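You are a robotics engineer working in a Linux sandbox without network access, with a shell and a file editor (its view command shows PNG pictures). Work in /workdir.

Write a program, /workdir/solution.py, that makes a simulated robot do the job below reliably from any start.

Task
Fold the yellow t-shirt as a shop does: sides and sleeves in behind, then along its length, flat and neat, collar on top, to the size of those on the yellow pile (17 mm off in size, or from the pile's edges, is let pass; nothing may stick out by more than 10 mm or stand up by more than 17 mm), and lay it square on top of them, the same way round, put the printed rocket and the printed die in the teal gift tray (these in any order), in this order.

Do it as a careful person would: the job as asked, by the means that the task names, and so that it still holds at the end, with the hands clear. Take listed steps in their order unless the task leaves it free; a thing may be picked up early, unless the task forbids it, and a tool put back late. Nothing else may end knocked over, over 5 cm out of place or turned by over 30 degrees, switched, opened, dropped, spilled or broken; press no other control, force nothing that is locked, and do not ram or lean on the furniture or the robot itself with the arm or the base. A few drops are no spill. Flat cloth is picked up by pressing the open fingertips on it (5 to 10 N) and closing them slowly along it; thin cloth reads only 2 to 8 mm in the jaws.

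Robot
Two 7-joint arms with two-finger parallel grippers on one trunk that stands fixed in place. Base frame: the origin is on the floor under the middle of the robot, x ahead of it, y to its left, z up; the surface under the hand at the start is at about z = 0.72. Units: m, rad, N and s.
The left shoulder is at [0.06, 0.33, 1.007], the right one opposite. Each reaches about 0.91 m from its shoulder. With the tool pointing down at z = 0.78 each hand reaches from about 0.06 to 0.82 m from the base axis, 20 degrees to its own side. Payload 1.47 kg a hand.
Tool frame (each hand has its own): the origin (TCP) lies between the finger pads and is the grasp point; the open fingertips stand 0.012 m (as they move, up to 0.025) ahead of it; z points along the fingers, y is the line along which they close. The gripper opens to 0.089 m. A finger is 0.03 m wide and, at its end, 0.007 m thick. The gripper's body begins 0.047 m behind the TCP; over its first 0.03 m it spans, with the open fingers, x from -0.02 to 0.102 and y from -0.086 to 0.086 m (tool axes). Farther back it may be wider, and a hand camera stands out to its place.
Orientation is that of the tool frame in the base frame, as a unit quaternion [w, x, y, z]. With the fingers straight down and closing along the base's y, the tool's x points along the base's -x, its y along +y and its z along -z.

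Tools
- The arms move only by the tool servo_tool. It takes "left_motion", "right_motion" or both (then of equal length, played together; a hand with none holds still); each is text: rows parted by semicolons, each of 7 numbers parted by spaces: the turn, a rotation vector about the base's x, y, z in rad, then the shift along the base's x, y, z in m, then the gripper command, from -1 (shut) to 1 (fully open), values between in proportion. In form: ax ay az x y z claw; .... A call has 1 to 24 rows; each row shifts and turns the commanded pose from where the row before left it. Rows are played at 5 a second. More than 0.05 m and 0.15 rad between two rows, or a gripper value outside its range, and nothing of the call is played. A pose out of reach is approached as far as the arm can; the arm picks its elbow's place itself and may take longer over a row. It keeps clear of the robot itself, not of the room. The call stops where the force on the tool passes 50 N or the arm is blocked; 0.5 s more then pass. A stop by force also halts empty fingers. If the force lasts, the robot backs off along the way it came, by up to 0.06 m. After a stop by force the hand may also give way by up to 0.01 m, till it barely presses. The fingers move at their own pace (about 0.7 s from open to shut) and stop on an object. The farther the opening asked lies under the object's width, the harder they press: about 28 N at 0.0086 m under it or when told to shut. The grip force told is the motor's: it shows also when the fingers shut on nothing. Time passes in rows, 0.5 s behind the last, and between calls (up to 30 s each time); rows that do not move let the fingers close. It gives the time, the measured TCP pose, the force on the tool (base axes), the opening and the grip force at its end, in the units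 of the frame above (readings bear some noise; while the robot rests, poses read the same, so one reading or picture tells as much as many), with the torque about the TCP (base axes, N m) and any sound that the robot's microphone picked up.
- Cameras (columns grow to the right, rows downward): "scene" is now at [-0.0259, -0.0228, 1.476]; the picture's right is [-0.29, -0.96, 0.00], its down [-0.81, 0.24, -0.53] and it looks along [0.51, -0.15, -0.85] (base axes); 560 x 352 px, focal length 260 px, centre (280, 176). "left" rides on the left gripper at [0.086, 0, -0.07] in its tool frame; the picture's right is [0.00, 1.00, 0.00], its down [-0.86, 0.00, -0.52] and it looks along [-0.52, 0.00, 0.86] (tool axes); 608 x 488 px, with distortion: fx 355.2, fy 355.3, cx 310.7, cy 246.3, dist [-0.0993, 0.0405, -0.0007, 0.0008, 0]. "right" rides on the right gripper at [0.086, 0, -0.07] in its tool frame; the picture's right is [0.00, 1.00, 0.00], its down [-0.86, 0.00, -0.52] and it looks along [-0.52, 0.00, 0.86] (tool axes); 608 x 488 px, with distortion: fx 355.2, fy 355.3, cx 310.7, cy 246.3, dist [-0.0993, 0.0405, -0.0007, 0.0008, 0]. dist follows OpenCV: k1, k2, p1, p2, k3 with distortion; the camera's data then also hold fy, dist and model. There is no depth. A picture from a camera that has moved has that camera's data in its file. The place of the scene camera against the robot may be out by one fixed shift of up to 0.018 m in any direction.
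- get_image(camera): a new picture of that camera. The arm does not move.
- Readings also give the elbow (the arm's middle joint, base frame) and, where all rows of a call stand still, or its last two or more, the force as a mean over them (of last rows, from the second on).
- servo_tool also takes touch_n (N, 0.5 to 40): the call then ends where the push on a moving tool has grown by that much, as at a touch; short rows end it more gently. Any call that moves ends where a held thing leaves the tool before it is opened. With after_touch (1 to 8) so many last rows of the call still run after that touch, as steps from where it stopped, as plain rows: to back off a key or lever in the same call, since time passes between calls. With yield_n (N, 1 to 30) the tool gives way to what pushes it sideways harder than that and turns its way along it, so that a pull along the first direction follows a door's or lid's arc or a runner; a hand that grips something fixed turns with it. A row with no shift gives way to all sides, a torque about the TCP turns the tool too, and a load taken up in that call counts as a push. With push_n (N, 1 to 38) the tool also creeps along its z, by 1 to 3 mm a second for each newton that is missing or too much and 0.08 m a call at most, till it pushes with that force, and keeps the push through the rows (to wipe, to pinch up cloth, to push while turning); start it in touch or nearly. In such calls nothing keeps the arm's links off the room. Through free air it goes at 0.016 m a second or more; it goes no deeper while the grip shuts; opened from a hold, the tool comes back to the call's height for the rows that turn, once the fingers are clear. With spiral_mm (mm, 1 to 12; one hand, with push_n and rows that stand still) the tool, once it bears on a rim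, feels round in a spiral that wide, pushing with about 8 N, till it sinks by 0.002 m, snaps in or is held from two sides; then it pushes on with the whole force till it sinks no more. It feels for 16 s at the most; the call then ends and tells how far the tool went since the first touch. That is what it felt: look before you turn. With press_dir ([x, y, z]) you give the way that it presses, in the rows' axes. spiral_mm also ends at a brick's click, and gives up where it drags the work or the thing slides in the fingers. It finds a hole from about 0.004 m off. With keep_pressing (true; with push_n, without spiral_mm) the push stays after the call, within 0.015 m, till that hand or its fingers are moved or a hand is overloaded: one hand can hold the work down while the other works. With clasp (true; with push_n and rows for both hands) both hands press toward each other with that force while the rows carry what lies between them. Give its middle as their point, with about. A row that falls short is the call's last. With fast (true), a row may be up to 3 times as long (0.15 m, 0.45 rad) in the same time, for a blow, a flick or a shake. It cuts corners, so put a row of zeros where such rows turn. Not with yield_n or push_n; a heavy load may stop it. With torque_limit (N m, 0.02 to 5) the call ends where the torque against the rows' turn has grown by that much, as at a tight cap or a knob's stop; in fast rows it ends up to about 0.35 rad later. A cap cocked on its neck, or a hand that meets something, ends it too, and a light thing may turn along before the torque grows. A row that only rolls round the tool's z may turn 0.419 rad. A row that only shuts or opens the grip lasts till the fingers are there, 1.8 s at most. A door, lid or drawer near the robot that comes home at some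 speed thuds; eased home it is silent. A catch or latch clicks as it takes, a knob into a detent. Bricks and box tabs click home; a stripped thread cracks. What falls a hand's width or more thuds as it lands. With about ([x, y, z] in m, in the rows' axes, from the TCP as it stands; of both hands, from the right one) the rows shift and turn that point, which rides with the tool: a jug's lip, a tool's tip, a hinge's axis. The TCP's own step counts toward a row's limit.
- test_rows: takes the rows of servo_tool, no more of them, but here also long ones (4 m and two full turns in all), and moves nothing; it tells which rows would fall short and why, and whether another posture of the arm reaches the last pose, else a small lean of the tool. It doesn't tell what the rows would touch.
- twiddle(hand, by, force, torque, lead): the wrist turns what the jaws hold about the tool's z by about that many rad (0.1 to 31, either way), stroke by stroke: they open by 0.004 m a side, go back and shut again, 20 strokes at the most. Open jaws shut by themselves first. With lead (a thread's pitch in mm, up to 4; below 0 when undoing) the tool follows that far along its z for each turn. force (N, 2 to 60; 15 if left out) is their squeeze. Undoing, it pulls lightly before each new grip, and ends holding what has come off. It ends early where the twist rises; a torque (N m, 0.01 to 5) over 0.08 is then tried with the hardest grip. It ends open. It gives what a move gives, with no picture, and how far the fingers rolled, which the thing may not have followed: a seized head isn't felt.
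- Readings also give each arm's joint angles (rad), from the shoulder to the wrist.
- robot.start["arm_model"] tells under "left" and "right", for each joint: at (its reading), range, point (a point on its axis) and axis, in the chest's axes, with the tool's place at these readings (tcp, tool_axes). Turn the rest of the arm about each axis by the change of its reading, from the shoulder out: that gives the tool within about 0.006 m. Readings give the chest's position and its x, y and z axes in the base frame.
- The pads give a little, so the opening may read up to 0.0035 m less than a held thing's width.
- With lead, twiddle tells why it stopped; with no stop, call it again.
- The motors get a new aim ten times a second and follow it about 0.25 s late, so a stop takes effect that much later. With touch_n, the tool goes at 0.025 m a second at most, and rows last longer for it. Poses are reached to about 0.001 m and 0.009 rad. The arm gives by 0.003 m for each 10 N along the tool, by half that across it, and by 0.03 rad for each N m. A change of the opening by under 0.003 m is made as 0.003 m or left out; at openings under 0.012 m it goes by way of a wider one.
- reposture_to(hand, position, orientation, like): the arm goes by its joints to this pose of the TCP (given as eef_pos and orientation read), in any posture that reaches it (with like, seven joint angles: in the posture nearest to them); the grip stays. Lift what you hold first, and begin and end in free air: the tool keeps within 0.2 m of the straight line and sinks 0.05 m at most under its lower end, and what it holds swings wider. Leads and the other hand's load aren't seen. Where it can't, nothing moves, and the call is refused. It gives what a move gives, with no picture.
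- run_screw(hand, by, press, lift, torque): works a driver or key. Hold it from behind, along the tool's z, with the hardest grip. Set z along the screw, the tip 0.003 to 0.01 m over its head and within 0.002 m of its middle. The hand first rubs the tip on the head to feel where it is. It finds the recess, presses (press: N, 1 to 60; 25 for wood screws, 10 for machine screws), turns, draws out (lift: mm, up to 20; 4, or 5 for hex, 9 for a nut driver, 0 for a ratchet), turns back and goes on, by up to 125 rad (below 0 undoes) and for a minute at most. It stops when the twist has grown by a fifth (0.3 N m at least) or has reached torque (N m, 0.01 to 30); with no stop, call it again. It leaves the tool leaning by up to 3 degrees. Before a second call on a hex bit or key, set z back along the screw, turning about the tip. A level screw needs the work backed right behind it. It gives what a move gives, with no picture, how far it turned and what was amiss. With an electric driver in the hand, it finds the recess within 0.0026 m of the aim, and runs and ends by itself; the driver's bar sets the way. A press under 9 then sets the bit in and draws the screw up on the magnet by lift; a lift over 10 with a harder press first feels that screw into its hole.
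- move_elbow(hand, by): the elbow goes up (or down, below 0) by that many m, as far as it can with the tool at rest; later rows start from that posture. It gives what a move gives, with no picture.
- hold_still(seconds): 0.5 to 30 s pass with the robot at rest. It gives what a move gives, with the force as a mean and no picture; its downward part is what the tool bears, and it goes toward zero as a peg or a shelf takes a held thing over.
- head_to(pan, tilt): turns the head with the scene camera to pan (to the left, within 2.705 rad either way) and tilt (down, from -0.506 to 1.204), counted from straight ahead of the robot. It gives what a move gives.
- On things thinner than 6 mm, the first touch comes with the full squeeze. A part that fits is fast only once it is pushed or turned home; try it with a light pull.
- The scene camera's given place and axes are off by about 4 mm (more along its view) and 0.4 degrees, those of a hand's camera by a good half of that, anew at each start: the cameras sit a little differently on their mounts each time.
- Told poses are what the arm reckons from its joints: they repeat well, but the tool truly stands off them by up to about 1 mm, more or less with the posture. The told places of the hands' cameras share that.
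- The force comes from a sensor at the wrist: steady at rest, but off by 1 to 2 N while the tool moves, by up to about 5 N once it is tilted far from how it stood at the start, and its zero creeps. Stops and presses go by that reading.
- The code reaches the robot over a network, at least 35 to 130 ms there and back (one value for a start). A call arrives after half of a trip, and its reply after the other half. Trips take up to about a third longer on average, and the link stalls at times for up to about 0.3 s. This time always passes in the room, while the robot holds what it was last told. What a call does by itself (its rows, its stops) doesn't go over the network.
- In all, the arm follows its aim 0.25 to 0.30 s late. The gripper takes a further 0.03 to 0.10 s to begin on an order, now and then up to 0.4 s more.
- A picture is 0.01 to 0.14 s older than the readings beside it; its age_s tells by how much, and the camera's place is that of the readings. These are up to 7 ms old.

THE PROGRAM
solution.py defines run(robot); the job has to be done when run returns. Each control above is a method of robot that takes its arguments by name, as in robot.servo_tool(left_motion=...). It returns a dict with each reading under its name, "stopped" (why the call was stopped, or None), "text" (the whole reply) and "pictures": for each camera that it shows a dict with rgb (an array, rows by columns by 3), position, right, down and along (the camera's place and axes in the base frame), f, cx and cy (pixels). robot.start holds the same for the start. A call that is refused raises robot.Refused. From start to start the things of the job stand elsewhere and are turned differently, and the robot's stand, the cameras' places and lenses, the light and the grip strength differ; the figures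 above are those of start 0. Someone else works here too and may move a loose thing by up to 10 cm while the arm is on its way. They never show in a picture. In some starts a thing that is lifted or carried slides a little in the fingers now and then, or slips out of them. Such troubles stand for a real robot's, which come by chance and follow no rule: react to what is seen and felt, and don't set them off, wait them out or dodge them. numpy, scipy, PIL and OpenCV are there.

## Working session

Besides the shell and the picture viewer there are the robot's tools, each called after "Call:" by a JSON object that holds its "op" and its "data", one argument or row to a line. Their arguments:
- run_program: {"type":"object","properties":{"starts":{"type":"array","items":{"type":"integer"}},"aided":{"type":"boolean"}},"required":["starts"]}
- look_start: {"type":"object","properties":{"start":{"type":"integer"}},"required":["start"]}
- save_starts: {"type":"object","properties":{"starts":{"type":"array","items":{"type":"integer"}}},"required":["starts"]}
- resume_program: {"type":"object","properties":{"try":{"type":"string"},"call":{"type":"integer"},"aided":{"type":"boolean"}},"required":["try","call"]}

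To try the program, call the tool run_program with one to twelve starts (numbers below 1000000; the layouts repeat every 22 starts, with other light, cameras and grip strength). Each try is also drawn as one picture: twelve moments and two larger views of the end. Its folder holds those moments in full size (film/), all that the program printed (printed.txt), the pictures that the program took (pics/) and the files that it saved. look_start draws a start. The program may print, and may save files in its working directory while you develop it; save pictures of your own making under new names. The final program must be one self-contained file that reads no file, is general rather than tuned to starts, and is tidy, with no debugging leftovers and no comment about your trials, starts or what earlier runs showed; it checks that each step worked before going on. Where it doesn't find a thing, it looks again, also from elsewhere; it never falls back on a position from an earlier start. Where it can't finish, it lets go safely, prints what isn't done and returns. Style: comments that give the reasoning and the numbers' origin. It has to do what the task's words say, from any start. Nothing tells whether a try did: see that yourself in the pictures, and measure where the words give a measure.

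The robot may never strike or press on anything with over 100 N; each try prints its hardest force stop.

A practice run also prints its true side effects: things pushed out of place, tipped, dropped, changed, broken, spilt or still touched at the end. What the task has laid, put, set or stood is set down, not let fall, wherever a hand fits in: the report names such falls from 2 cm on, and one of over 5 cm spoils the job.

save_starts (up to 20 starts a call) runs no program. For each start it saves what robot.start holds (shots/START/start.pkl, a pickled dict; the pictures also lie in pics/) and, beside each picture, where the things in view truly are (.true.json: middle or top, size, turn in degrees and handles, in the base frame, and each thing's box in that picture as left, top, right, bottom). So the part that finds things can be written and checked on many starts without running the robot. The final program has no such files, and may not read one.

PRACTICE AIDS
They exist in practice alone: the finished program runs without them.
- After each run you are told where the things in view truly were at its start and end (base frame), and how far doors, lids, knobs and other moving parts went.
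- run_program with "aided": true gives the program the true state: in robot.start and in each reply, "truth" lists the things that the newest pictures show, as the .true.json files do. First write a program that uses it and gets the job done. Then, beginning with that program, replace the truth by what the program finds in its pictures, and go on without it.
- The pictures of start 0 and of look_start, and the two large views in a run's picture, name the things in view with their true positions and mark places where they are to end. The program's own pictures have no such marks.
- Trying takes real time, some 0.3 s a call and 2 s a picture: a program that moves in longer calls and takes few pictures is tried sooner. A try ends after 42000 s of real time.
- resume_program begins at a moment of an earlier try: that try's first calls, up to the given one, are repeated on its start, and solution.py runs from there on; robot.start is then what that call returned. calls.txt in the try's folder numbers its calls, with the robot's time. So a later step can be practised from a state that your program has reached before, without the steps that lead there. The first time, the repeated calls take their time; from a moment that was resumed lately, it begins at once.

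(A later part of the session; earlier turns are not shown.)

```bash
cd /workdir; cat src/c_steps.py | sed -n 420,910p
```

```text
    carry(rig, pair.paths(station(goal, -0.25, top, 0), station(goal, -0.18, top - 0.024, 0.3),
                          station(goal, -0.11, 0.1 - OP3['low'], 1)), step=0.04)

    # Each hand's camera now sees the outer end and its own side of it.
    seen = {hand: yellow_outline(rig.picture(hand), goal - along * 0.04, 0.008) for hand in HANDS}
    end = max((outline @ along).max() for outline in seen.values())
    sides = span(seen[OUTER], away, 0.05 - end)[0], span(seen[INNER], away, 0.05 - end)[1]
    past = COLLAR_PAST_HEM['collar on top'] if collar_inner else -COLLAR_PAST_HEM['hem on top']
    goal = along * (end + past - stub) + away * np.mean(sides)
    carry(rig, pair.paths(station(goal, -0.03, 0.05, 1, -0.15), station(goal, 0, 0.026, 1, -0.3)), step=0.03)
    let_go(rig, {hand: along for hand in HANDS}, min(stub + 0.006, 0.052))
    return goal - along * 0.1, along


# ----------------------------------------------------------------------------------- the pile

def see_pile(rig, near, collar=None, height=PILE_TOP - 0.008):
    """The pile from straight above, where its sides add nothing to its outline."""
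    for _ in range(3):
        shot, outline = see_cloth(rig, near, height, 0.38, azimuth(near - SHOULDER[OUTER]), 0.45)
        middle = box_of(outline, unit(0))[0]
        if norm(middle - near) < 0.03:
            break
        near = middle
    mark = print_of(shot, outline, height)
    if mark is None:
        raise Trouble('no print is seen on top of the pile')
    # The neck leaves the collar's end bare, so the print lies toward the fold.
    return Pile(*box_of(outline, middle - mark if collar is None else collar), mark)


def see_folded(rig, middle, way):
    """The folded shirt on the table: its outline, and its box, whose axis lies nearest to `way`."""
    outline = see_cloth(rig, middle + vec(0.01, 0), 0.009, 0.36, azimuth(middle - SHOULDER[OUTER]), 0.4)[1]
    box = box_of(outline, way)
    if max(abs(box[2] - PILE_LENGTH), abs(box[3] - PILE_WIDTH)) > 0.045:
        raise Trouble('the shirt is not folded to the size of those on the pile')
    return outline, box


def gap_to_box(points, middle, axis, length, width):
    """How far the nearest of the points is outside the rectangle; below 0 inside."""
    gaps = abs((points - middle) @ np.stack([axis, left_of(axis)], 1)) - (length / 2, width / 2)
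    return float((np.linalg.norm(np.maximum(gaps, 0), axis=1) + np.minimum(gaps.max(1), 0)).min())


def misfit(hand, q):
    """By how much the pose is too far for the arm, and by how much too near."""
    distance = wrist_distance(hand, q)
    return max(0.0, distance - WRIST_FARTHEST), max(0.0, WRIST_NEAREST + 0.015 - distance)


SPLAY = 0.15                # hands a folded shirt's width apart lean out, or the one would meet the other's camera


def laying(pile, length, stub=0.075, skew=0.0):
    """The hands' way over the pile, for a shirt held `stub` from its open end.

    The fold hangs down behind the pile's edge, which sweeps it back as the hands go on: set straight
    down, it would tuck under. The last stretch is low and draws the shirt straight.
    """
    facing = np.sign(pile.collar[0])
    angle = azimuth(left_of(pile.collar) * -facing) - skew * facing
    hang, edge, end = length - stub + 0.005, -PILE_LENGTH / 2, length / 2 - stub + 0.003
    return [(pile.middle + pile.collar * ahead, PILE_TOP + height, angle, -pile.collar * lean, SPLAY)
            for ahead, height, lean in ((edge - 0.02, hang + 0.03, 0.15), (edge - 0.02, hang - 0.017, 0.15),
                                        (edge + 0.035, hang - 0.027, 0.15), (edge + 0.09, hang - 0.075, 0.15),
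                                        (end - 0.04, 0.05, 0.2), (end, 0.02, 0.3))]


def stations_for(pile, length, edge):
    """Places for the pile where both hands can lay the shirt on it, each with its cost, the best first."""
    facing = np.sign(pile.collar[0])
    found = []
    for angle in np.radians(np.arange(-10, 26, 7)):
        for x in np.arange(max(0.41, edge + 0.135), 0.55, 0.02):
            for y in np.arange(-0.48, -0.27, 0.015):
                place = Pile(vec(x, y), unit(angle) * facing)
                cost = 0.04 * abs(wrap(azimuth(place.collar) - azimuth(pile.collar))) + 0.03 * norm(place.middle - pile.middle)
                way = laying(place, length)
                for (middle, height, line, lean, splay), weight in ((way[0], 0.4), (way[-1], 1.0)):
                    for hand, sign in ((INNER, -1), (OUTER, 1)):
                        q = pose(middle + sign * 0.075 * unit(line), height, 0, lean - sign * splay * unit(line))
                        cost += weight * sum(misfit(hand, q))
                found.append((cost, place))
    return sorted(found, key=lambda pair: pair[0])


def towing(hitch, heading, goal, slip, pull):
    """Places and headings of the fold's middle that turn the folded shirt like a trailer.

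    A 0.18 by 0.22 plate that is pulled sideways at one end turns about a point 0.17 from that end
    (its centre of percussion). The pull is `slip` off its heading; a straight one smooths it at the end.
    """
    step = (heading - goal) / 8
    path = []
    for _ in range(8):
        hitch = hitch + unit(heading - step / 2 - slip) * 0.17 * step / np.sin(slip)
        heading -= step
        path.append((hitch, heading))
    return path + [(hitch + unit(goal) * pull, goal)]


def plan_swing(box, pile, obstacles, edge):
    """How to tow the folded shirt so that its open end faces the robot, and where the pile then goes."""
    middle, to_fold, length, width = box
    stations = stations_for(pile, length, edge)
    behind = length / 2 - 0.02
    plans = []
    for slip in np.radians((60, 68, 76, 84)):
        for goal in np.radians((0, 12, 24)):
            for pull in np.arange(0.03, 0.17, 0.02):
                path = towing(middle + to_fold * behind, azimuth(to_fold), goal, slip, pull)
                boxes = [(hitch - unit(heading) * behind, unit(heading), length, width) for hitch, heading in path]
                crowding = sum(max(0.0, ROOM[name] - 0.015 - min(gap_to_box(outline[::3], *box) for box in boxes))
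                               for name, outline in obstacles.items())
                end, ahead = boxes[-1][:2]
                cost = 20 * crowding + 0.02 * (slip + goal + pull) + strain(OUTER, path[-1][0])
                for hand, side in ((INNER, 1), (OUTER, -1)):
                    corner = end - ahead * (length / 2 - 0.05) + left_of(ahead) * 0.075 * side
                    cost += 2 * sum(misfit(hand, pose(corner, 0.01, 0, ahead * 0.1)))
                # The fingers need 0.03 more before the open end.
                taken = rectangle(end - ahead * 0.015, ahead, length + 0.03, width)
                for extra, station in stations:
                    if gap_to_box(taken, station.middle, station.collar, pile.length, pile.width) > 0.035:
                        plans.append((cost + extra, path, station))
                        break
    if not plans:
        raise Trouble('there is no room for the pile beside the folded shirt')
    return min(plans, key=lambda plan: plan[0])[1:]


def swing_round(rig, outline, box, path):
    """Tows the folded shirt by the middle of its fold; gives where it then lies, and the way of its fold."""
    middle, to_fold, length, _ = box
    lane = middle @ left_of(to_fold)
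    edge = to_fold * span(outline, to_fold, lane)[1] + left_of(to_fold) * lane
    grip = edge_grip(OUTER, edge, -to_fold, 0.03, azimuth(to_fold) - PI / 2, layers=4, tilt=0.25)
    hover(rig, grip)
    pinch(rig, grip, wanted=3.5)
    q = rig.aim[OUTER]
    carry(rig, {OUTER: [pose(hitch, 0.016, q[3] + heading - azimuth(to_fold), -0.15 * unit(heading))
                        for hitch, heading in path]}, step=0.02)
    hitch, heading = path[-1]
    let_go(rig, {OUTER: unit(heading)})
    return hitch - unit(heading) * (length / 2 - 0.02), unit(heading)


CLEAR = 0.014               # between the pile and the fingers as they come down
EASY_PUSH = 0.02            # the cost of a push that is short and well within reach


class Push:
    """Pushing the pile at its foot with both open fingers, on one of its four sides (0: behind the
    fold, counted to the left). It goes `distance` and turns by `turn` on the way."""

    def __init__(self, pile, side, distance, turn):
        self.pile, self.side, self.distance, self.turn = pile, side, distance, turn
        self.heading = azimuth(pile.collar) + side * PI / 2
        self.half = (pile.width if side % 2 else pile.length) / 2 + 0.005       # the outline is of its rounded top
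        self.inward = unit(self.heading)[1] > 0.5
        # The camera is on the side away from the shoulder, which rises when the hand leans for reach.
        # Pushing inward, it only may stand out behind if the hand leans far over the pile anyway.
        self.camera_behind = False
        start = self.pose(0, CLEAR)
        self.camera_behind = bool(start[4:6] @ unit(self.heading) < -0.2 if self.inward else
                                  unit(self.heading + turn / 2) @ (start[:2] - SHOULDER[OUTER]) < 0)

    def pile_at(self, part):
        return Pile(self.pile.middle + unit(self.heading + self.turn * part / 2) * self.distance * part,
                    unit(azimuth(self.pile.collar) + self.turn * part), self.pile.length, self.pile.width)

    def pose(self, part, back=0.0):
        way, midway = unit(self.heading + self.turn * part), self.heading + self.turn / 2
        xy = self.pile_at(part).middle - way * (self.half + 0.014 + back)      # half a finger's width behind
        # Leading with their tips, the fingers push the lowest shirt, which is 21 mm thick, and the hand
        # stays over the shirt on top. From outside they lean less, as furniture stands by the table.
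        q = pose(xy, 0.004 - (TIP_NARROW - TIP_WIDE), 0, way * (0.08 if self.inward else 0.15), OPEN)
        if self.inward and self.camera_behind:
            q[4:6] = way * min(0.08, 4 * self.distance * part - 0.45)
        q = within_reach(OUTER, q, way)
        lean = q[4:6] @ way
        q[3] = yaw_for(OUTER, xy, midway + PI * self.camera_behind) + self.turn * (part - 0.5)
        return shifted(q, way * (lean * (TIP_NARROW - TIP_WIDE) + min(0.0, lean) * (0.03 if back > 0 else 0.012)),
                       up=0.015 * abs(np.sin(lean)) + (TIP_NARROW - TIP_WIDE) * (1 - np.cos(lean)))

    def cost(self, obstacles):
        total = EASY_PUSH + 0.05 * self.distance + 0.2 * max(0.0, abs(self.turn) - 0.05 - 4 * self.distance)
        for q in (self.pose(0, CLEAR), self.pose(1)):
            # Fingers that trail their tips push the upper shirt first.
            total += 0.3 * max(0.0, 0.05 - q[4:6] @ unit(self.heading)) + 0.1 * max(0.0, norm(q[4:6]) - 0.15)
            total += 20 * max(0.0, misfit(OUTER, q)[0] - 0.008)
            total += 20 * max(0.0, 0.008 - gap_to_box(obstacles, q[:2], unit(self.heading), 0.03, 0.11))
        gap = min(gap_to_box(obstacles, pile.middle, pile.collar, pile.length, pile.width)
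                  for pile in map(self.pile_at, (0.25, 0.5, 0.75, 1)))
        return total + 20 * max(0.0, 0.02 - gap)


def next_push(pile, goal, obstacles, bounds, tolerance):
    """The first of up to three pushes, sideways, lengthwise and on sideways, that take the pile to the
    goal, or None. An error of `tolerance` weighs as much as one easy push; a hard one has to mend more."""
    turn = wrap(azimuth(goal.collar) - azimuth(pile.collar))
    plans = []
    for early in np.linspace(0, 1, 11):     # the part of the sideways way that is gone first
        lengths = vec(1, 1, 1)
        for _ in range(6):                  # each push takes the share of the turn that its length is of the whole
            shares = (abs(lengths) + 1e-6) / (abs(lengths) + 1e-6).sum()
            angles = azimuth(pile.collar) + turn * (np.cumsum(shares) - shares / 2) + (PI / 2, 0, PI / 2)
            lengths = np.linalg.solve([np.cos(angles), np.sin(angles), (1 - early, 0, -early)],
                                      [*(goal.middle - pile.middle), 0])
        legs = [(side + 2 * (length < 0), abs(length), turn * share)
                for side, length, share in zip((1, 0, 1), lengths, shares)]
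        costs, at = [], pile
        for leg in legs:
            push = Push(at, *leg)
            at = push.pile_at(1)
            costs.append(push.cost(obstacles) + 20 * np.maximum(bounds - at.middle, 0).sum())
        for made in itertools.product((False, True), repeat=3):
            left = np.where(made, 0, lengths)
            error = np.hypot(left[0] + left[2], left[1])
            plans.append((np.dot(made, costs) + EASY_PUSH * (error / tolerance) ** 2,
                          next(itertools.compress(legs, made), None)))
    leg = min(plans, key=lambda plan: plan[0])[1]
    return leg and Push(pile, *leg)


def make_push(rig, push, slack):
    """Comes down behind the pile, farther back if the fingers land on it, and pushes."""
    for back in (CLEAR, 2 * CLEAR, 3 * CLEAR):
        start = push.pose(0, back)
        rig.travel({OUTER: start})
        rig.move({OUTER: shifted(start, up=0.06)})
        if not rig.move({OUTER: start}, step=0.03, touch_n=6):
            break
    else:
        raise Trouble('the hand finds no room behind the pile')
    rig.move({OUTER: [push.pose(0, 0.006)] + [push.pose(i / 4, -slack) for i in range(5)] + [push.pose(1, 0.015)]},
             step=0.02)


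def slide_pile(rig, pile, goal, obstacles, bounds, tolerance, height=PILE_TOP - 0.008):
    """Pushes the pile to the goal, looking after each push; gives where it then stands."""
    slack = np.zeros(4)     # for each side, by how much the last push there fell short
    for _ in range(9):
        push = next_push(pile, goal, obstacles, bounds, tolerance)
        if push is None:
            break
        way = unit(push.heading + push.turn)
        try:
            make_push(rig, push, slack[push.side])
            expected = push.pile_at(1)
        except OutOfReach:      # the look that follows puts the arm in a better posture
            expected = push.pile_at(np.clip((rig.aim[OUTER] - push.pose(0))[:2] @ way / push.distance, 0, 1))
        rig.rise(OUTER, to=0.15)
        pile = see_pile(rig, expected.middle, expected.collar, height)
        slack[push.side] += np.clip((expected.middle - pile.middle) @ way, -0.012, 0.012)
    return pile


def lay_on_pile(rig, box, pile):
    """Lays the folded shirt on the pile, fold first. Going toward the pile's collar brings its collar on top."""
    outline, (middle, ahead, length, _) = see_folded(rig, *box[:2])
    left, tip = left_of(ahead), (outline @ ahead).min()
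    # Pinches on the open end lock every layer if they go well past the hem: it may lie 20 mm farther in
    # than it was laid. Jaws that are over 0.06 wide also keep the tilted hand's lower finger on the table.
    depth = COLLAR_PAST_HEM['hem on top'] + 0.037 if pile.collar[0] > 0 else COLLAR_PAST_HEM['collar on top'] + 0.032
    # Both cameras face outward: facing inward, the inner one would end under its forearm.
    cameras = dict.fromkeys(HANDS, azimuth(-left))
    pair = take_corners(rig, outline, ahead, depth, cameras, 7, 0.38, wanted=5.7, fewest=3.5)
    pair.half += 0.002
    back = [(pair.middle + ahead * 0.025, 0.08, pair.angle, ahead * 0.2, SPLAY),
            (pair.middle - ahead * 0.012, 0.02, pair.angle, -ahead * 0.3, SPLAY)]

    def give_back(why):
        carry(rig, pair.paths(*back), step=0.025)
        let_go(rig, {hand: -ahead for hand in HANDS})
        raise Missed(why)

    carry(rig, pair.paths(back[0]), step=0.03)
    # The outer camera sees in under the lifted end. A missed shoulder shows there as 3 square cm or more.
    under = ahead * (tip + 0.0225) + left * (middle @ left)
    if yellow_area(rig.picture(OUTER), under, ahead, 0.045, PILE_WIDTH) > 1.2e-4:
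        give_back('a layer of the folded shirt stayed on the table')

    # The hands get the same place on the pile as they have on the shirt.
    inward = left_of(pile.collar) * np.sign(pile.collar[0])
    way = laying(Pile(pile.middle + inward * ((pair.middle - middle) @ left), pile.collar), length,
                 pair.middle @ ahead - tip, wrap(pair.angle - azimuth(-left)))
    over, clear = way[0][:2]
    lifted = pair.middle + ahead * 0.11
    rising = [(lifted, clear - 0.04, pair.angle, NO_LEAN, SPLAY),
              (lifted + 0.2 * (over - lifted), clear, pair.angle, NO_LEAN, SPLAY)]
    carry(rig, pair.paths(*rising, way[0]), step=0.03, aside=inward)
    # Seen slantwise from here, the print of a pile that nobody has moved is within 8 mm of its place.
    mark = print_of(rig.picture(OUTER), rectangle(pile.middle, pile.collar, PILE_LENGTH, PILE_WIDTH), PILE_TOP - 0.008)
    if mark is None or norm(mark - pile.mark) > 0.02:
        carry(rig, pair.paths(*rising[::-1]), step=0.03, aside=inward)
        give_back('the pile does not stand where it was seen')
    carry(rig, pair.paths(*way[1:3]), step=0.025, aside=inward)
    carry(rig, pair.paths(*way[3:]), step=0.025, aside=inward)
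    # These deep pinches take a long, low stroke to unroll.
    let_go(rig, {hand: pile.collar for hand in HANDS}, 0.06, 0.01)


def press_flat(rig, pile):
    """Pats down the fold and the sleeves under the chest, four fingertip places across."""
    for ahead, aside in ((-0.085, -0.022), (-0.085, 0.022), (0.0, 0.022), (0.0, -0.022)):
        xy = pile.middle + pile.collar * ahead + left_of(pile.collar) * aside
        yaw = yaw_for(OUTER, xy, azimuth(pile.collar * np.sign(pile.collar[0])))
        over = within_reach(OUTER, pose(xy, PILE_TOP + 0.04, yaw, gap=OPEN), pile.collar)
        if rig.aim[OUTER][2] > over[2] + 0.02:
            rig.travel({OUTER: over, INNER: rig.parked(INNER)})
        rig.move({OUTER: over})
        rig.move({OUTER: shifted(over, up=-0.05)}, step=0.01, touch_n=8)
        rig.move({OUTER: over})


def onto_pile(rig, layout, middle, along):
    """Brings shirt and pile together where both hands reach them, then puts the pile back."""
    outline, box = see_folded(rig, middle, -along)
    home = see_pile(rig, layout.pile.mean(0))
    path, station = plan_swing(box, home, layout.obstacles(), layout.edge)
    outline, box = see_folded(rig, *attempt(swing_round, rig, outline, box, path))
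    things = np.concatenate(list(layout.things.values()))
    # The pile's middle stays well on the table.
    bounds = vec(layout.edge + 0.07, min(home.middle[1], -0.6) - 0.01)
    pile = home

    def fetch_and_lay():
        nonlocal pile
        pile = see_pile(rig, pile.middle, pile.collar)
        pile = slide_pile(rig, pile, station, np.concatenate([outline, things]), bounds, 0.017)
        # Pushing may have shifted the shirts on each other; the print tells where the top one is.
        to_middle = home.middle - home.mark
        top = Pile(pile.mark + norm(to_middle) * unit(azimuth(to_middle) + azimuth(pile.collar) - azimuth(home.collar)),
                   pile.collar, mark=pile.mark)
        lay_on_pile(rig, box, top)
        press_flat(rig, top)

    try:
        attempt(fetch_and_lay)
    except Trouble:
        put_down(rig)
        slide_pile(rig, see_pile(rig, pile.middle, pile.collar), home, things, bounds, 0.015)
        raise
    # The outline is now that of the third shirt, 20 mm higher.
    laid = see_pile(rig, pile.middle, pile.collar, PILE_TOP + 0.012)
    back = slide_pile(rig, laid, home, things, bounds, 0.007, PILE_TOP + 0.012)
    if max(laid.length - PILE_LENGTH, laid.width - PILE_WIDTH, norm(laid.mark - pile.mark)) > 0.03:
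        raise Trouble('the shirt does not lie square on the pile')
    if norm(back.middle - home.middle) > 0.05:
        raise Trouble('the pile is not back in its place')


# ------------------------------------------------------------------------- the rocket and the die

TRAY_FLOOR, TRAY_RIM = 0.004, 0.03


def thickest_part(outline):
    """The middle of the greatest circle inside the outline: the rocket's body, without its fins."""
    corner = outline.min(0) - 0.002
    mask = cv2.fillPoly(np.zeros((300, 300), np.uint8), [((outline - corner) / 0.0005).astype(np.int32)], 1)
    depth = cv2.distanceTransform(mask, cv2.DIST_L2, 5)
    rows, columns = np.nonzero(depth > 0.85 * depth.max())
    return corner + 0.0005 * vec(columns.mean(), rows.mean())


def plan_grip(name, outline, others):
    """The open hand's pose round the thing, and how wide that is between the fingers. The hand opens
    wide and takes it by the middle, unless something else leaves no room for that."""
    middle, axis, length, width = box_of(outline, unit(0))
    # The die measures 0.028. The rocket is 0.062 long, and its body is 0.024 thick.
    if name == 'die':
        height, holds = 0.008, [(middle, azimuth(axis) + i * PI / 2, 0.028) for i in range(4)]
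    elif max(length, width) > 0.052:        # it lies on its side: take it across, else by nose and tail
        heading, body = azimuth(axis if length > width else left_of(axis)), thickest_part(outline)
        height, holds = 0.005, [(middle, heading + i * PI / 2, 0.062) if i % 2 else (body, heading + i * PI / 2, 0.024)
                                for i in range(4)]
    else:                                   # it stands: the fingertips stay above its fins
        body = thickest_part(outline)
        height, holds = 0.022, [(body, i * PI / 6, 0.024) for i in range(12)]

    def cost(grip):
        xy, heading, size, spare, off = grip
        room = gap_to_box(others, xy, unit(heading), FINGER_WIDTH, size + spare + 2 * FINGER_END + 0.006)
        return (5 * max(0.0, 0.008 - room) + 0.002 * abs(wrap(heading - azimuth(xy - SHOULDER[INNER])))
                + 0.6 * size - 0.4 * spare + 1.5 * abs(off))

    xy, heading, size, spare, _ = min(((xy + unit(heading) * off, heading, size, spare, off) for xy, heading, size in holds
                                       for spare in (0.032, 0.016) for off in (0, -0.006, 0.006)), key=cost)
    q = pose(xy, height, yaw_for(INNER, xy, heading), gap=min(OPEN, size + spare))
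    q = within_reach(INNER, q, unit(heading))
    return shifted(q, up=FINGER_WIDTH / 2 * norm(q[4:6])), size


def put_in_tray(rig, name, outline, tray, other):
    """Carries the thing low over the table and sets it down in the half of the tray away from the other."""
    def carry_to(q):
        """Whatever is gripped reads over 0.02."""
        if rig.holds(INNER, 0.012):
            rig.move({INNER: q}, step=0.03)
        if not rig.holds(INNER, 0.012):
            rig.move({INNER: shifted(rig.aim[INNER], up=0.03, gap=0.05)})
            raise Missed(f'the {name} is not in the fingers')

    grip, size = plan_grip(name, outline, np.concatenate([tray, other]))
    over = shifted(grip, height=0.085)
    rig.travel({INNER: over})
    rig.move({INNER: over})
    # Someone may have moved it while the hand was on its way.
    if not any(norm(seen.mean(0) - outline.mean(0)) < 0.015 for seen in sightings(rig.picture(INNER), name)):
        raise Missed(f'the {name} does not stand where it was seen')
    if rig.move({INNER: grip}, step=0.02, touch_n=5):
        raise Missed(f'the fingers met something on their way down to the {name}')
    rig.move({INNER: shifted(grip, gap=size + 0.008)})
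    grip = shifted(grip, gap=0)
    rig.move({INNER: grip}, rows=4)
    width = rig.read(INNER, 'opening')

    # The tray is 0.14 by 0.10 inside; the thing keeps 8 mm from its end.
    middle, axis, length, breadth = box_of(tray, unit(0))
    axis = axis if length > breadth else left_of(axis)
    radius = np.linalg.norm(outline - grip[:2], axis=1).max()
    spot = middle - axis * min(0.036, 0.062 - radius) * np.sign((other.mean(0) - middle) @ axis)
    # The jaws open across the tray, where there is room for them.
    heading = azimuth(axis * np.sign(axis @ (spot - SHOULDER[INNER])))
    turn = yaw_for(INNER, spot, heading) - grip[3]
    lean = unit(azimuth(grip[4:6]) + turn) * norm(grip[4:6])
    down = within_reach(INNER, shifted(grip, spot - grip[:2], up=TRAY_FLOOR, turn=turn, lean=lean), unit(heading))
    # The rocket goes first, so neither has to pass over anything higher than the rim, or can fall far.
    lift = TRAY_RIM + 0.015
    carry_to(shifted(grip, up=lift))
    carry_to(shifted(down, up=lift - TRAY_FLOOR))
    if not lies_there(rig.picture(INNER), 'tray', tray, TRAY_RIM / 2, spot):
        down = grip
        carry_to(shifted(down, up=lift))
    carry_to(shifted(down, up=0.02))
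    rig.move({INNER: shifted(down, up=-0.006)}, step=0.005, touch_n=2.5)
    rig.move({INNER: shifted(rig.aim[INNER], up=0.001, gap=min(OPEN, width + 0.018))}, rows=4)
    rig.move({INNER: shifted(rig.aim[INNER], height=0.09)}, step=0.025)


def fill_tray(rig, layout):
    """Looks at all three things before each go, and ends when it sees both in the tray."""
    places = {name: outline.mean(0) for name, outline in layout.things.items()}
    why = 'it does not stay there'
    for _ in range(10):
        outlines = {name: find(rig, name, places[name]) for name in ('die', 'rocket', 'tray')}
        places = {name: outline.mean(0) for name, outline in outlines.items()}
        outside = [name for name in ('rocket', 'die') if depth_inside(outlines['tray'], places[name]) < 0.012]
        if not outside:
            return
        name, other = ('rocket', 'die') if 'rocket' in outside else ('die', 'rocket')
        try:
            put_in_tray(rig, name, outlines[name], outlines['tray'], outlines[other])
            places[name] = rig.aim[INNER][:2]
        except Missed as missed:
            why = missed
    raise Trouble(f'the {name} was not seen in the tray: {why}')


# ------------------------------------------------------------------------------------ the job

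def attempt(step, *arguments):
    """Gives a step that can be tried again three tries."""
    for _ in range(2):
        try:
            return step(*arguments)
        except Missed:
            continue
    return step(*arguments)


def run(robot):
    rig = Rig(robot)
    to_do = ['folding the shirt', 'laying it on the pile', 'putting the rocket and the die in the tray']
    try:
        layout, *place = attempt(turn_over, rig)
        for fold in (fold_second_side, fold_in_length):
            place = attempt(fold, rig, *place, not layout.shirt.collar_far)
        to_do.pop(0)
        onto_pile(rig, layout, *place)
        to_do.pop(0)
        fill_tray(rig, layout)
    except Exception as trouble:        # whatever it was, nothing may be left hanging from the hands
        print(f'Not done: {", ".join(to_do)} ({trouble}).')
        try:
            put_down(rig)
        except (Trouble, robot.Refused) as stuck:
            print(f'The hands could not be cleared ({stuck}).')
```

```bash
cd /workdir; cat src/a_rig.py; cat src/harness.py src/var.py
```

```text
"""Fold the yellow t-shirt, lay it on the yellow pile, put the rocket and the die in the tray.

Limp cloth stays flat only while two hands keep an edge of it taut, so every fold is two-handed:
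  1. The shirt lies face up. Both hands lift it by one side's fold line and lay it down on its
     face, across the robot's front: that turns it over and makes the first side fold at once.
  2. The other side and its sleeve are turned over the back.
  3. The inner end is turned over onto the outer end.
  4. Only one arm reaches the pile. That arm tows the folded shirt round till its open end faces
     the robot, and pushes the pile up beside it. Both hands lay the shirt on the pile, it is patted
     flat, and the pile is pushed back to where it stood.
  5. The rocket and the die are set in the tray.

All places are given as if the pile stood on the robot's right; Rig mirrors them when it doesn't.
The OUTER hand is the one on the pile's side. Heights count from the table top. Units: m, rad, N.
"""
import itertools

import cv2
import numpy as np
from scipy.spatial.transform import Rotation

PI = np.pi
INNER, OUTER = 'inner', 'outer'
HANDS = (INNER, OUTER)

# From the robot's description.
TABLE_Z = 0.72
OPEN = 0.089
SHOULDER = {INNER: np.array([0.06, 0.33]), OUTER: np.array([0.06, -0.33])}
SHOULDER_HEIGHT = 1.007 - TABLE_Z
TIP_NARROW, TIP_WIDE = 0.024, 0.012     # fingertips ahead of the TCP, jaws narrow and wide open
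FINGER_WIDTH, FINGER_END = 0.03, 0.007
CAMERA_ON_TOOL = (0.086, 0.0, -0.07)
TOOL_DOWN = Rotation.from_quat([0, 1, 0, 0])
# From arm_model: the wrist lies 0.271 behind the fingertips and 0.076 aside, and upper arm and
# forearm add up to 0.648. The arm is kept a little short of stretched, and not tightly folded.
WRIST_BEHIND, WRIST_ASIDE = 0.271, 0.076
WRIST_FARTHEST, WRIST_NEAREST = 0.633, 0.21


class Trouble(Exception):
    """A step didn't work."""


class OutOfReach(Trouble):
    """An arm fell short of a pose."""


class Missed(Trouble):
    """A step didn't work, but the hands are empty and it can be tried again."""


def vec(*values):
    return np.array(values, float)


def unit(angle):
    return vec(np.cos(angle), np.sin(angle))


def azimuth(v):
    return float(np.arctan2(v[1], v[0]))


def wrap(angle):
    return (angle + PI) % (2 * PI) - PI


def left_of(v):
    return vec(-v[1], v[0])


def norm(v):
    return float(np.linalg.norm(v))


# ------------------------------------------------------------------------------------ poses
# A pose is [x, y, height, yaw, lean x, lean y, gap] of the fingertips. At yaw 0 the hand's camera
# is on the robot's side; the lean is the angle by which the fingers point off the vertical.

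def pose(xy, height, yaw, lean=(0, 0), gap=0.0):
    return vec(xy[0], xy[1], height, yaw, lean[0], lean[1], gap)


def shifted(q, by=(0, 0), up=0.0, height=None, turn=0.0, lean=None, gap=None):
    return pose(q[:2] + by, q[2] + up if height is None else height, q[3] + turn,
                q[4:6] if lean is None else lean, q[6] if gap is None else gap)


def rotation_of(q):
    return Rotation.from_rotvec([q[5], -q[4], 0]) * Rotation.from_rotvec([0, 0, q[3]]) * TOOL_DOWN


def tcp_of(q):
    return vec(q[0], q[1], q[2] + TABLE_Z) - TIP_NARROW * rotation_of(q).apply([0, 0, 1])


def drawn_back(gap):
    """By how much the fingertips stand short of TIP_NARROW: they swing on links as the jaws open."""
    return (TIP_NARROW - TIP_WIDE) * (max(0.0, gap - 0.025) / (OPEN - 0.025)) ** 2


def yaw_for(hand, xy, camera_azimuth):
    """The yaw that puts the camera that way, on the branch that the last joint can reach.

    That joint is at its stop when the camera is under the forearm. The forearm comes in a little
    from the outside (0.45 rad), as the elbow stands out.
    """
    middle = azimuth(xy - SHOULDER[hand]) + (PI - 0.45) * (1 if hand == INNER else -1)
    return middle + wrap(camera_azimuth - PI - middle)


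def wrist_distance(hand, q):
    tool = rotation_of(q).apply([0, 0, 1])
    arm = vec(*(q[:2] - SHOULDER[hand]), q[2] - SHOULDER_HEIGHT) - WRIST_BEHIND * tool
    aside = vec(arm[0], arm[1], 0)
    aside -= tool * (aside @ tool)
    return norm(arm - WRIST_ASIDE * aside / norm(aside))


def within_reach(hand, q, way=None):
    """The pose, leaning just enough (along `way`, else from the shoulder) for the arm to get there."""
    outward = unit(azimuth(q[:2] - SHOULDER[hand]))
    way = outward if way is None else way * np.sign(way @ outward)
    for _ in range(42):
        distance = wrist_distance(hand, q)
        if WRIST_NEAREST <= distance <= WRIST_FARTHEST:
            break
        q = shifted(q, lean=q[4:6] + way * (0.02 if distance > WRIST_FARTHEST else -0.02))
    return q


def camera_pose(hand, xy, height, heading=0.0, tilt=0.35):
    """The pose that holds the camera over xy. Tilted 0.35, the part of its picture that is clear
    of the fingers lies evenly about the vertical."""
    q = pose(xy, 0, yaw_for(hand, xy, heading), tilt * unit(heading), OPEN)
    q[:3] = vec(xy[0], xy[1], height) - rotation_of(q).apply(CAMERA_ON_TOOL - vec(0, 0, TIP_NARROW))
    return q


class Rig:
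    """The robot, seen in the mirrored frame and moved by poses."""

    def __init__(self, robot):
        self.robot, self.reading = robot, robot.start
        self.aim = {}
        self.set_mirror(1)

    def set_mirror(self, mirror):
        self.mirror = vec(1, mirror, 1)
        self.side = dict(zip(HANDS, ('left', 'right')[::mirror]))
        for hand in HANDS:
            self.aim[hand] = self.measured(hand, min(OPEN, self.read(hand, 'opening')))

    def read(self, hand, name):
        return self.reading[f'{self.side[hand]}_{name}']

    def measured(self, hand, gap=0.0):
        w, *axis = self.read(hand, 'orientation')
        rotation = Rotation.from_quat([*(vec(*axis) * self.mirror * self.mirror[1]), w])
        tool = rotation.apply([0, 0, 1])
        tips = vec(*self.read(hand, 'eef_pos')) * self.mirror + TIP_NARROW * tool
        lean = unit(azimuth(tool)) * np.arctan2(norm(tool[:2]), -tool[2])
        yaw = (Rotation.from_rotvec([-lean[1], lean[0], 0]) * rotation * TOOL_DOWN.inv()).as_rotvec()[2]
        # The last joint tells how many whole turns belong to the yaw.
        rolled = (self.read(hand, 'joint angles')[6] + PI) * (1 if hand == INNER else -1)
        about = azimuth(tips[:2] - SHOULDER[hand]) + rolled
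        return pose(tips, tips[2] - TABLE_Z, about + wrap(yaw - about), lean, gap)

    def aim_at_measured(self, *hands):
        for hand in hands:
            self.aim[hand] = self.measured(hand, self.aim[hand][6])
            # A pressing hand is held above its aim: by arm and pads, 0.5 mm for each newton.
            self.aim[hand][2] -= 0.0005 * max(0.0, self.read(hand, 'contact_force')[2])

    def holds(self, hand, least=0.001):
        """Empty jaws shut to nothing; the thinnest pinch of cloth reads 2 mm."""
        return self.read(hand, 'opening') > least

    def _rows(self, paths):
        rows = {}
        for hand, path in paths.items():
            lines = []
            for a, b in zip([self.aim[hand]] + path, path):
                turn = (rotation_of(b) * rotation_of(a).inv()).as_rotvec() * self.mirror * self.mirror[1]
                shift = (tcp_of(b) - tcp_of(a)) * self.mirror
                lines.append(' '.join(f'{v:.5f}' for v in (*turn, *shift, 2 * b[6] / OPEN - 1)))
            rows[f'{self.side[hand]}_motion'] = '; '.join(lines)
        return rows

    def _fill_in(self, paths, step, rows):
        """Cuts the way to each next pose into rows short enough for servo_tool (0.05 m, 0.15 rad)."""
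        filled = {hand: [] for hand in paths}
        at = {hand: self.aim[hand] for hand in paths}
        for poses in zip(*paths.values()):
            count = rows
            for hand, q in zip(paths, poses):
                count = max(count, norm(tcp_of(q) - tcp_of(at[hand])) / step, norm((q - at[hand])[3:6]) / 0.13)
            count = int(np.ceil(count - 1e-6))
            for hand, q in zip(paths, poses):
                filled[hand] += [at[hand] + (q - at[hand]) * i / count for i in range(1, count + 1)]
                at[hand] = q
        return filled

    def move(self, paths, step=0.045, rows=1, **options):
        """Takes each hand through its pose or list of poses. With touch_n, tells whether it touched."""
        paths = {hand: path if isinstance(path, list) else [path] for hand, path in paths.items()}
        left, setbacks = self._fill_in(paths, step, rows), 0
        while any(left.values()):
            part = {hand: path[:24] for hand, path in left.items()}
            self.reading = self.robot.servo_tool(**self._rows(part), **options)
            self.aim.update({hand: path[-1] for hand, path in part.items()})
            stopped = self.reading['stopped'] or ''
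            size = 2 if 'push_n' in options else 3      # a pushing hand finds its own height
            off = max(norm((self.measured(hand) - self.aim[hand])[:size]) for hand in part)
            if stopped or off > 0.008 or 'push_n' in options:
                self.aim_at_measured(*part)
            if 'as much as was asked' in stopped:
                return True
            if stopped and 'left the tool' not in stopped:
                raise Trouble(stopped)
            if not stopped and (off <= 0.008 or ('push_n' in options and off <= 0.02)):
                left = {hand: path[24:] for hand, path in left.items()}
                if 'push_n' in options:
                    left = {hand: [shifted(q, height=self.aim[hand][2]) for q in path]
                            for hand, path in left.items()}
                continue
            # The call ended early: go on from the row after the one where the hands are.
            setbacks += 1
            if setbacks > 4:
                raise OutOfReach('an arm cannot get where it is needed')
            gaps = sum(np.linalg.norm((np.array(path) - self.aim[hand])[:, :6] * [1, 1, 1, .2, .2, .2], axis=1)
                       for hand, path in part.items())
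            onward = int(np.argmin(gaps)) + setbacks
            left = self._fill_in({hand: path[min(onward, len(path) - 1):] for hand, path in left.items()}, step, 1)
        return False

    def picture(self, hand):
        shot = dict(self.robot.get_image(camera=self.side[hand])['pictures'][self.side[hand]])
        for name in ('position', 'right', 'down', 'along'):
            shot[name] = vec(*shot[name]) * self.mirror
        return shot

    def rise(self, *hands, to=0.13):
        low = {hand: within_reach(hand, shifted(self.aim[hand], height=to))
               for hand in hands if self.aim[hand][2] < to - 0.01}
        if low:
            self.move(low)

    def untwist(self, hand):
        """Left to itself, the shoulder winds its first and third joints against each other till one
        is at its stop, or swings the elbow far out. Where it has begun to, the elbow is put back in
        line with the hand."""
        joints, q = vec(*self.read(hand, 'joint angles')), self.measured(hand)
        sign = -1 if hand == INNER else 1
        ahead = azimuth(q[:2] - SHOULDER[hand])
        twist = joints[0] - sign * ahead
        if abs(twist) > 1.0 or abs(np.sin(twist) * joints[1]) > 0.7:
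            like = [sign * ahead, joints[1] * np.cos(twist), 0, joints[3], 0, joints[5], sign * (ahead - q[3]) - PI]
            self.rise(hand, to=0.2)
            try:
                self.reading = self.robot.reposture_to(
                    hand=self.side[hand], position=list(self.read(hand, 'eef_pos')),
                    orientation=list(self.read(hand, 'orientation')), like=[float(angle) for angle in like])
            except self.robot.Refused:
                pass
            self.aim_at_measured(hand)

    def travel(self, goals, tries=2):
        """Goes to the goals over everything on the table; the tallest thing there is 0.08 high."""
        self.rise(*goals)
        paths = {}
        for hand, goal in goals.items():
            goal = shifted(goal, height=max(goal[2], 0.13))
            paths[hand] = [within_reach(hand, self.aim[hand] + (goal - self.aim[hand]) * part)
                           for part in (0.5, 1.0)]
        try:
            self.move(paths)
        except OutOfReach:
            if tries == 1:
                raise
            for hand in goals:
                self.untwist(hand)
            self.travel(goals, tries - 1)
        self.aim_at_measured(*goals)

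    def parked(self, hand):
        xy = SHOULDER[hand] + vec(0.40, 0.0)
        return pose(xy, 0.22, yaw_for(hand, xy, 0.0), gap=self.aim[hand][6])

    def look(self, xy, height, hand=OUTER, heading=0.0, tilt=0.35):
        """A picture from above xy, with the other hand out of the way."""
        other = INNER if hand == OUTER else OUTER
        self.travel({hand: camera_pose(hand, xy, height, heading, tilt), other: self.parked(other)})
        shot = self.picture(hand)
        self.untwist(other)
        self.untwist(hand)
        return shot


# ======================= debug harness (not part of the final program)
import os as _os, sys as _sys, json as _json, time as _time, traceback as _tb
np.set_printoptions(precision=3, suppress=True, linewidth=170)
START = int(_os.getcwd().split('start')[-1].split('_')[0]) if 'start' in _os.getcwd() else 0
_log = open('log.txt', 'w'); _t0 = _time.time(); _n = [0]; _R = []
def say(*a): print(*a, file=_log, flush=True)
def _where():
    names = [f.name for f in _tb.extract_stack() if f.filename.endswith('solution.py') and not f.name.startswith(('_', '<')) and f.name not in ('run', 'move', 'picture', 'servo_tool', 'get_image', 'do_job', 'test_rows', 'attempt', 'fetch_and_lay', 'see_cloth')]
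    return '.'.join(names) or 'layout'
class _Spy:
    def __init__(s, r): s.r = r; s.start = r.start; s.Refused = r.Refused; s.rig = None
    def __getattr__(s, k): return getattr(s.r, k)
    def servo_tool(s, **k):
        L = s.r.servo_tool(**k)
        extra = [l[:260] for l in L['text'].split('\n') if l and not l.startswith(('t:', 'left_', 'right_', 'chest', 'head pan', 'left joints', 'right joints', 'truth'))]
        line = '%5.1f %4.0f %s n=%d' % (L['t'], _time.time() - _t0, _where(), len(next(v for v in k.values()).split(';')))
        if s.rig:
            old = s.rig.reading; s.rig.reading = L
            for h in HANDS:
                if s.rig.side[h] + '_motion' in k:
                    line += '\n      %s %s F=%s o=%s q=%s T=%s' % (h[0], s.rig.measured(h)[:6], s.rig.read(h, 'contact_force'), s.rig.read(h, 'opening'), ' '.join('%.1f' % v for v in s.rig.read(h, 'joint angles')), s.rig.read(h, 'torque'))
            s.rig.reading = old
        say(line, *(['\n   TEXT', extra] if extra else []))
        return L
    def reposture_to(s, **k):
        try: L = s.r.reposture_to(**k)
        except s.Refused as e: say('REPOSTURE refused', _where(), e); raise
        say('%5.1f REPOSTURE' % L['t'], _where(), k['hand'], np.array(k['like']), '->', L[k['hand'] + '_joint angles'], L['stopped']); return L
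    def get_image(s, **k):
        r = s.r.get_image(**k); p = r['pictures'][k['camera']]; _n[0] += 1
        name = 'p%02d_%s' % (_n[0], _where().replace('.look', '').replace('.', '-'))
        cv2.imwrite(name + '.png', p['rgb'][:, :, ::-1])
        d = {a: np.asarray(v).tolist() for a, v in p.items() if a != 'rgb'}; d['truth'] = r.get('truth')
        d['mirror'] = float(s.rig.mirror[1]) if s.rig else 1
        _json.dump(d, open(name + '.json', 'w'))
        say('PIC', name, *[(t['name'][:8], t.get('centre'), t.get('yaw'), t.get('top_z')) for t in r.get('truth') or [] if 't-shirt' in t['name']])
        return r
_init = Rig.__init__
def _rig_init(self, robot):
    _init(self, robot); robot.rig = self; _R.append(self)
Rig.__init__ = _rig_init
def _short(v):
    if isinstance(v, Pile): return 'Pile(%s %.1f %.3f %.3f %s)' % (v.middle, np.degrees(azimuth(v.collar)), v.length, v.width, v.mark)
    if isinstance(v, Push): return 'Push(side %d %.3f %.2f)' % (v.side, v.distance, v.turn)
    if isinstance(v, np.ndarray): return str(v) if v.size < 9 else 'pts(%s)' % v.mean(0)
    if isinstance(v, (list, tuple)): return '[' + ', '.join(map(_short, v[-5:])) + ']'
    if isinstance(v, float): return '%.4f' % v
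    return str(v)[:40]
def _logged(name):
    f = globals()[name]
    def _w(*a, **k):
        r = f(*a, **k); say('LOG', name, _short(r)); return r
    globals()[name] = _w
for _name in 'see_pile see_folded plan_swing next_push plan_place plan_grip yellow_area shift_onto print_of near_edge find'.split(): _logged(_name)
_tinit = Trouble.__init__
def _trouble_init(self, *a):
    _tinit(self, *a); say('TROUBLE', type(self).__name__, a, _where())
    if not _where().endswith('span'): print('  (', type(self).__name__, *a, _where().split('.')[-2:], ')')
Trouble.__init__ = _trouble_init
_put_down = put_down
def put_down(rig):
    if _sys.exc_info()[0]: _tb.print_exc(file=_log)
    _put_down(rig)
_run = run
def run(robot):
    _run(_Spy(robot))
OP3.update([{}, {'short': .02, 'low': .01}, {'taut': .002}][START // 22 % 3])
_press = press_flat
def press_flat(rig, pile):
    rig.look(pile.middle, 0.36); _press(rig, pile)
```

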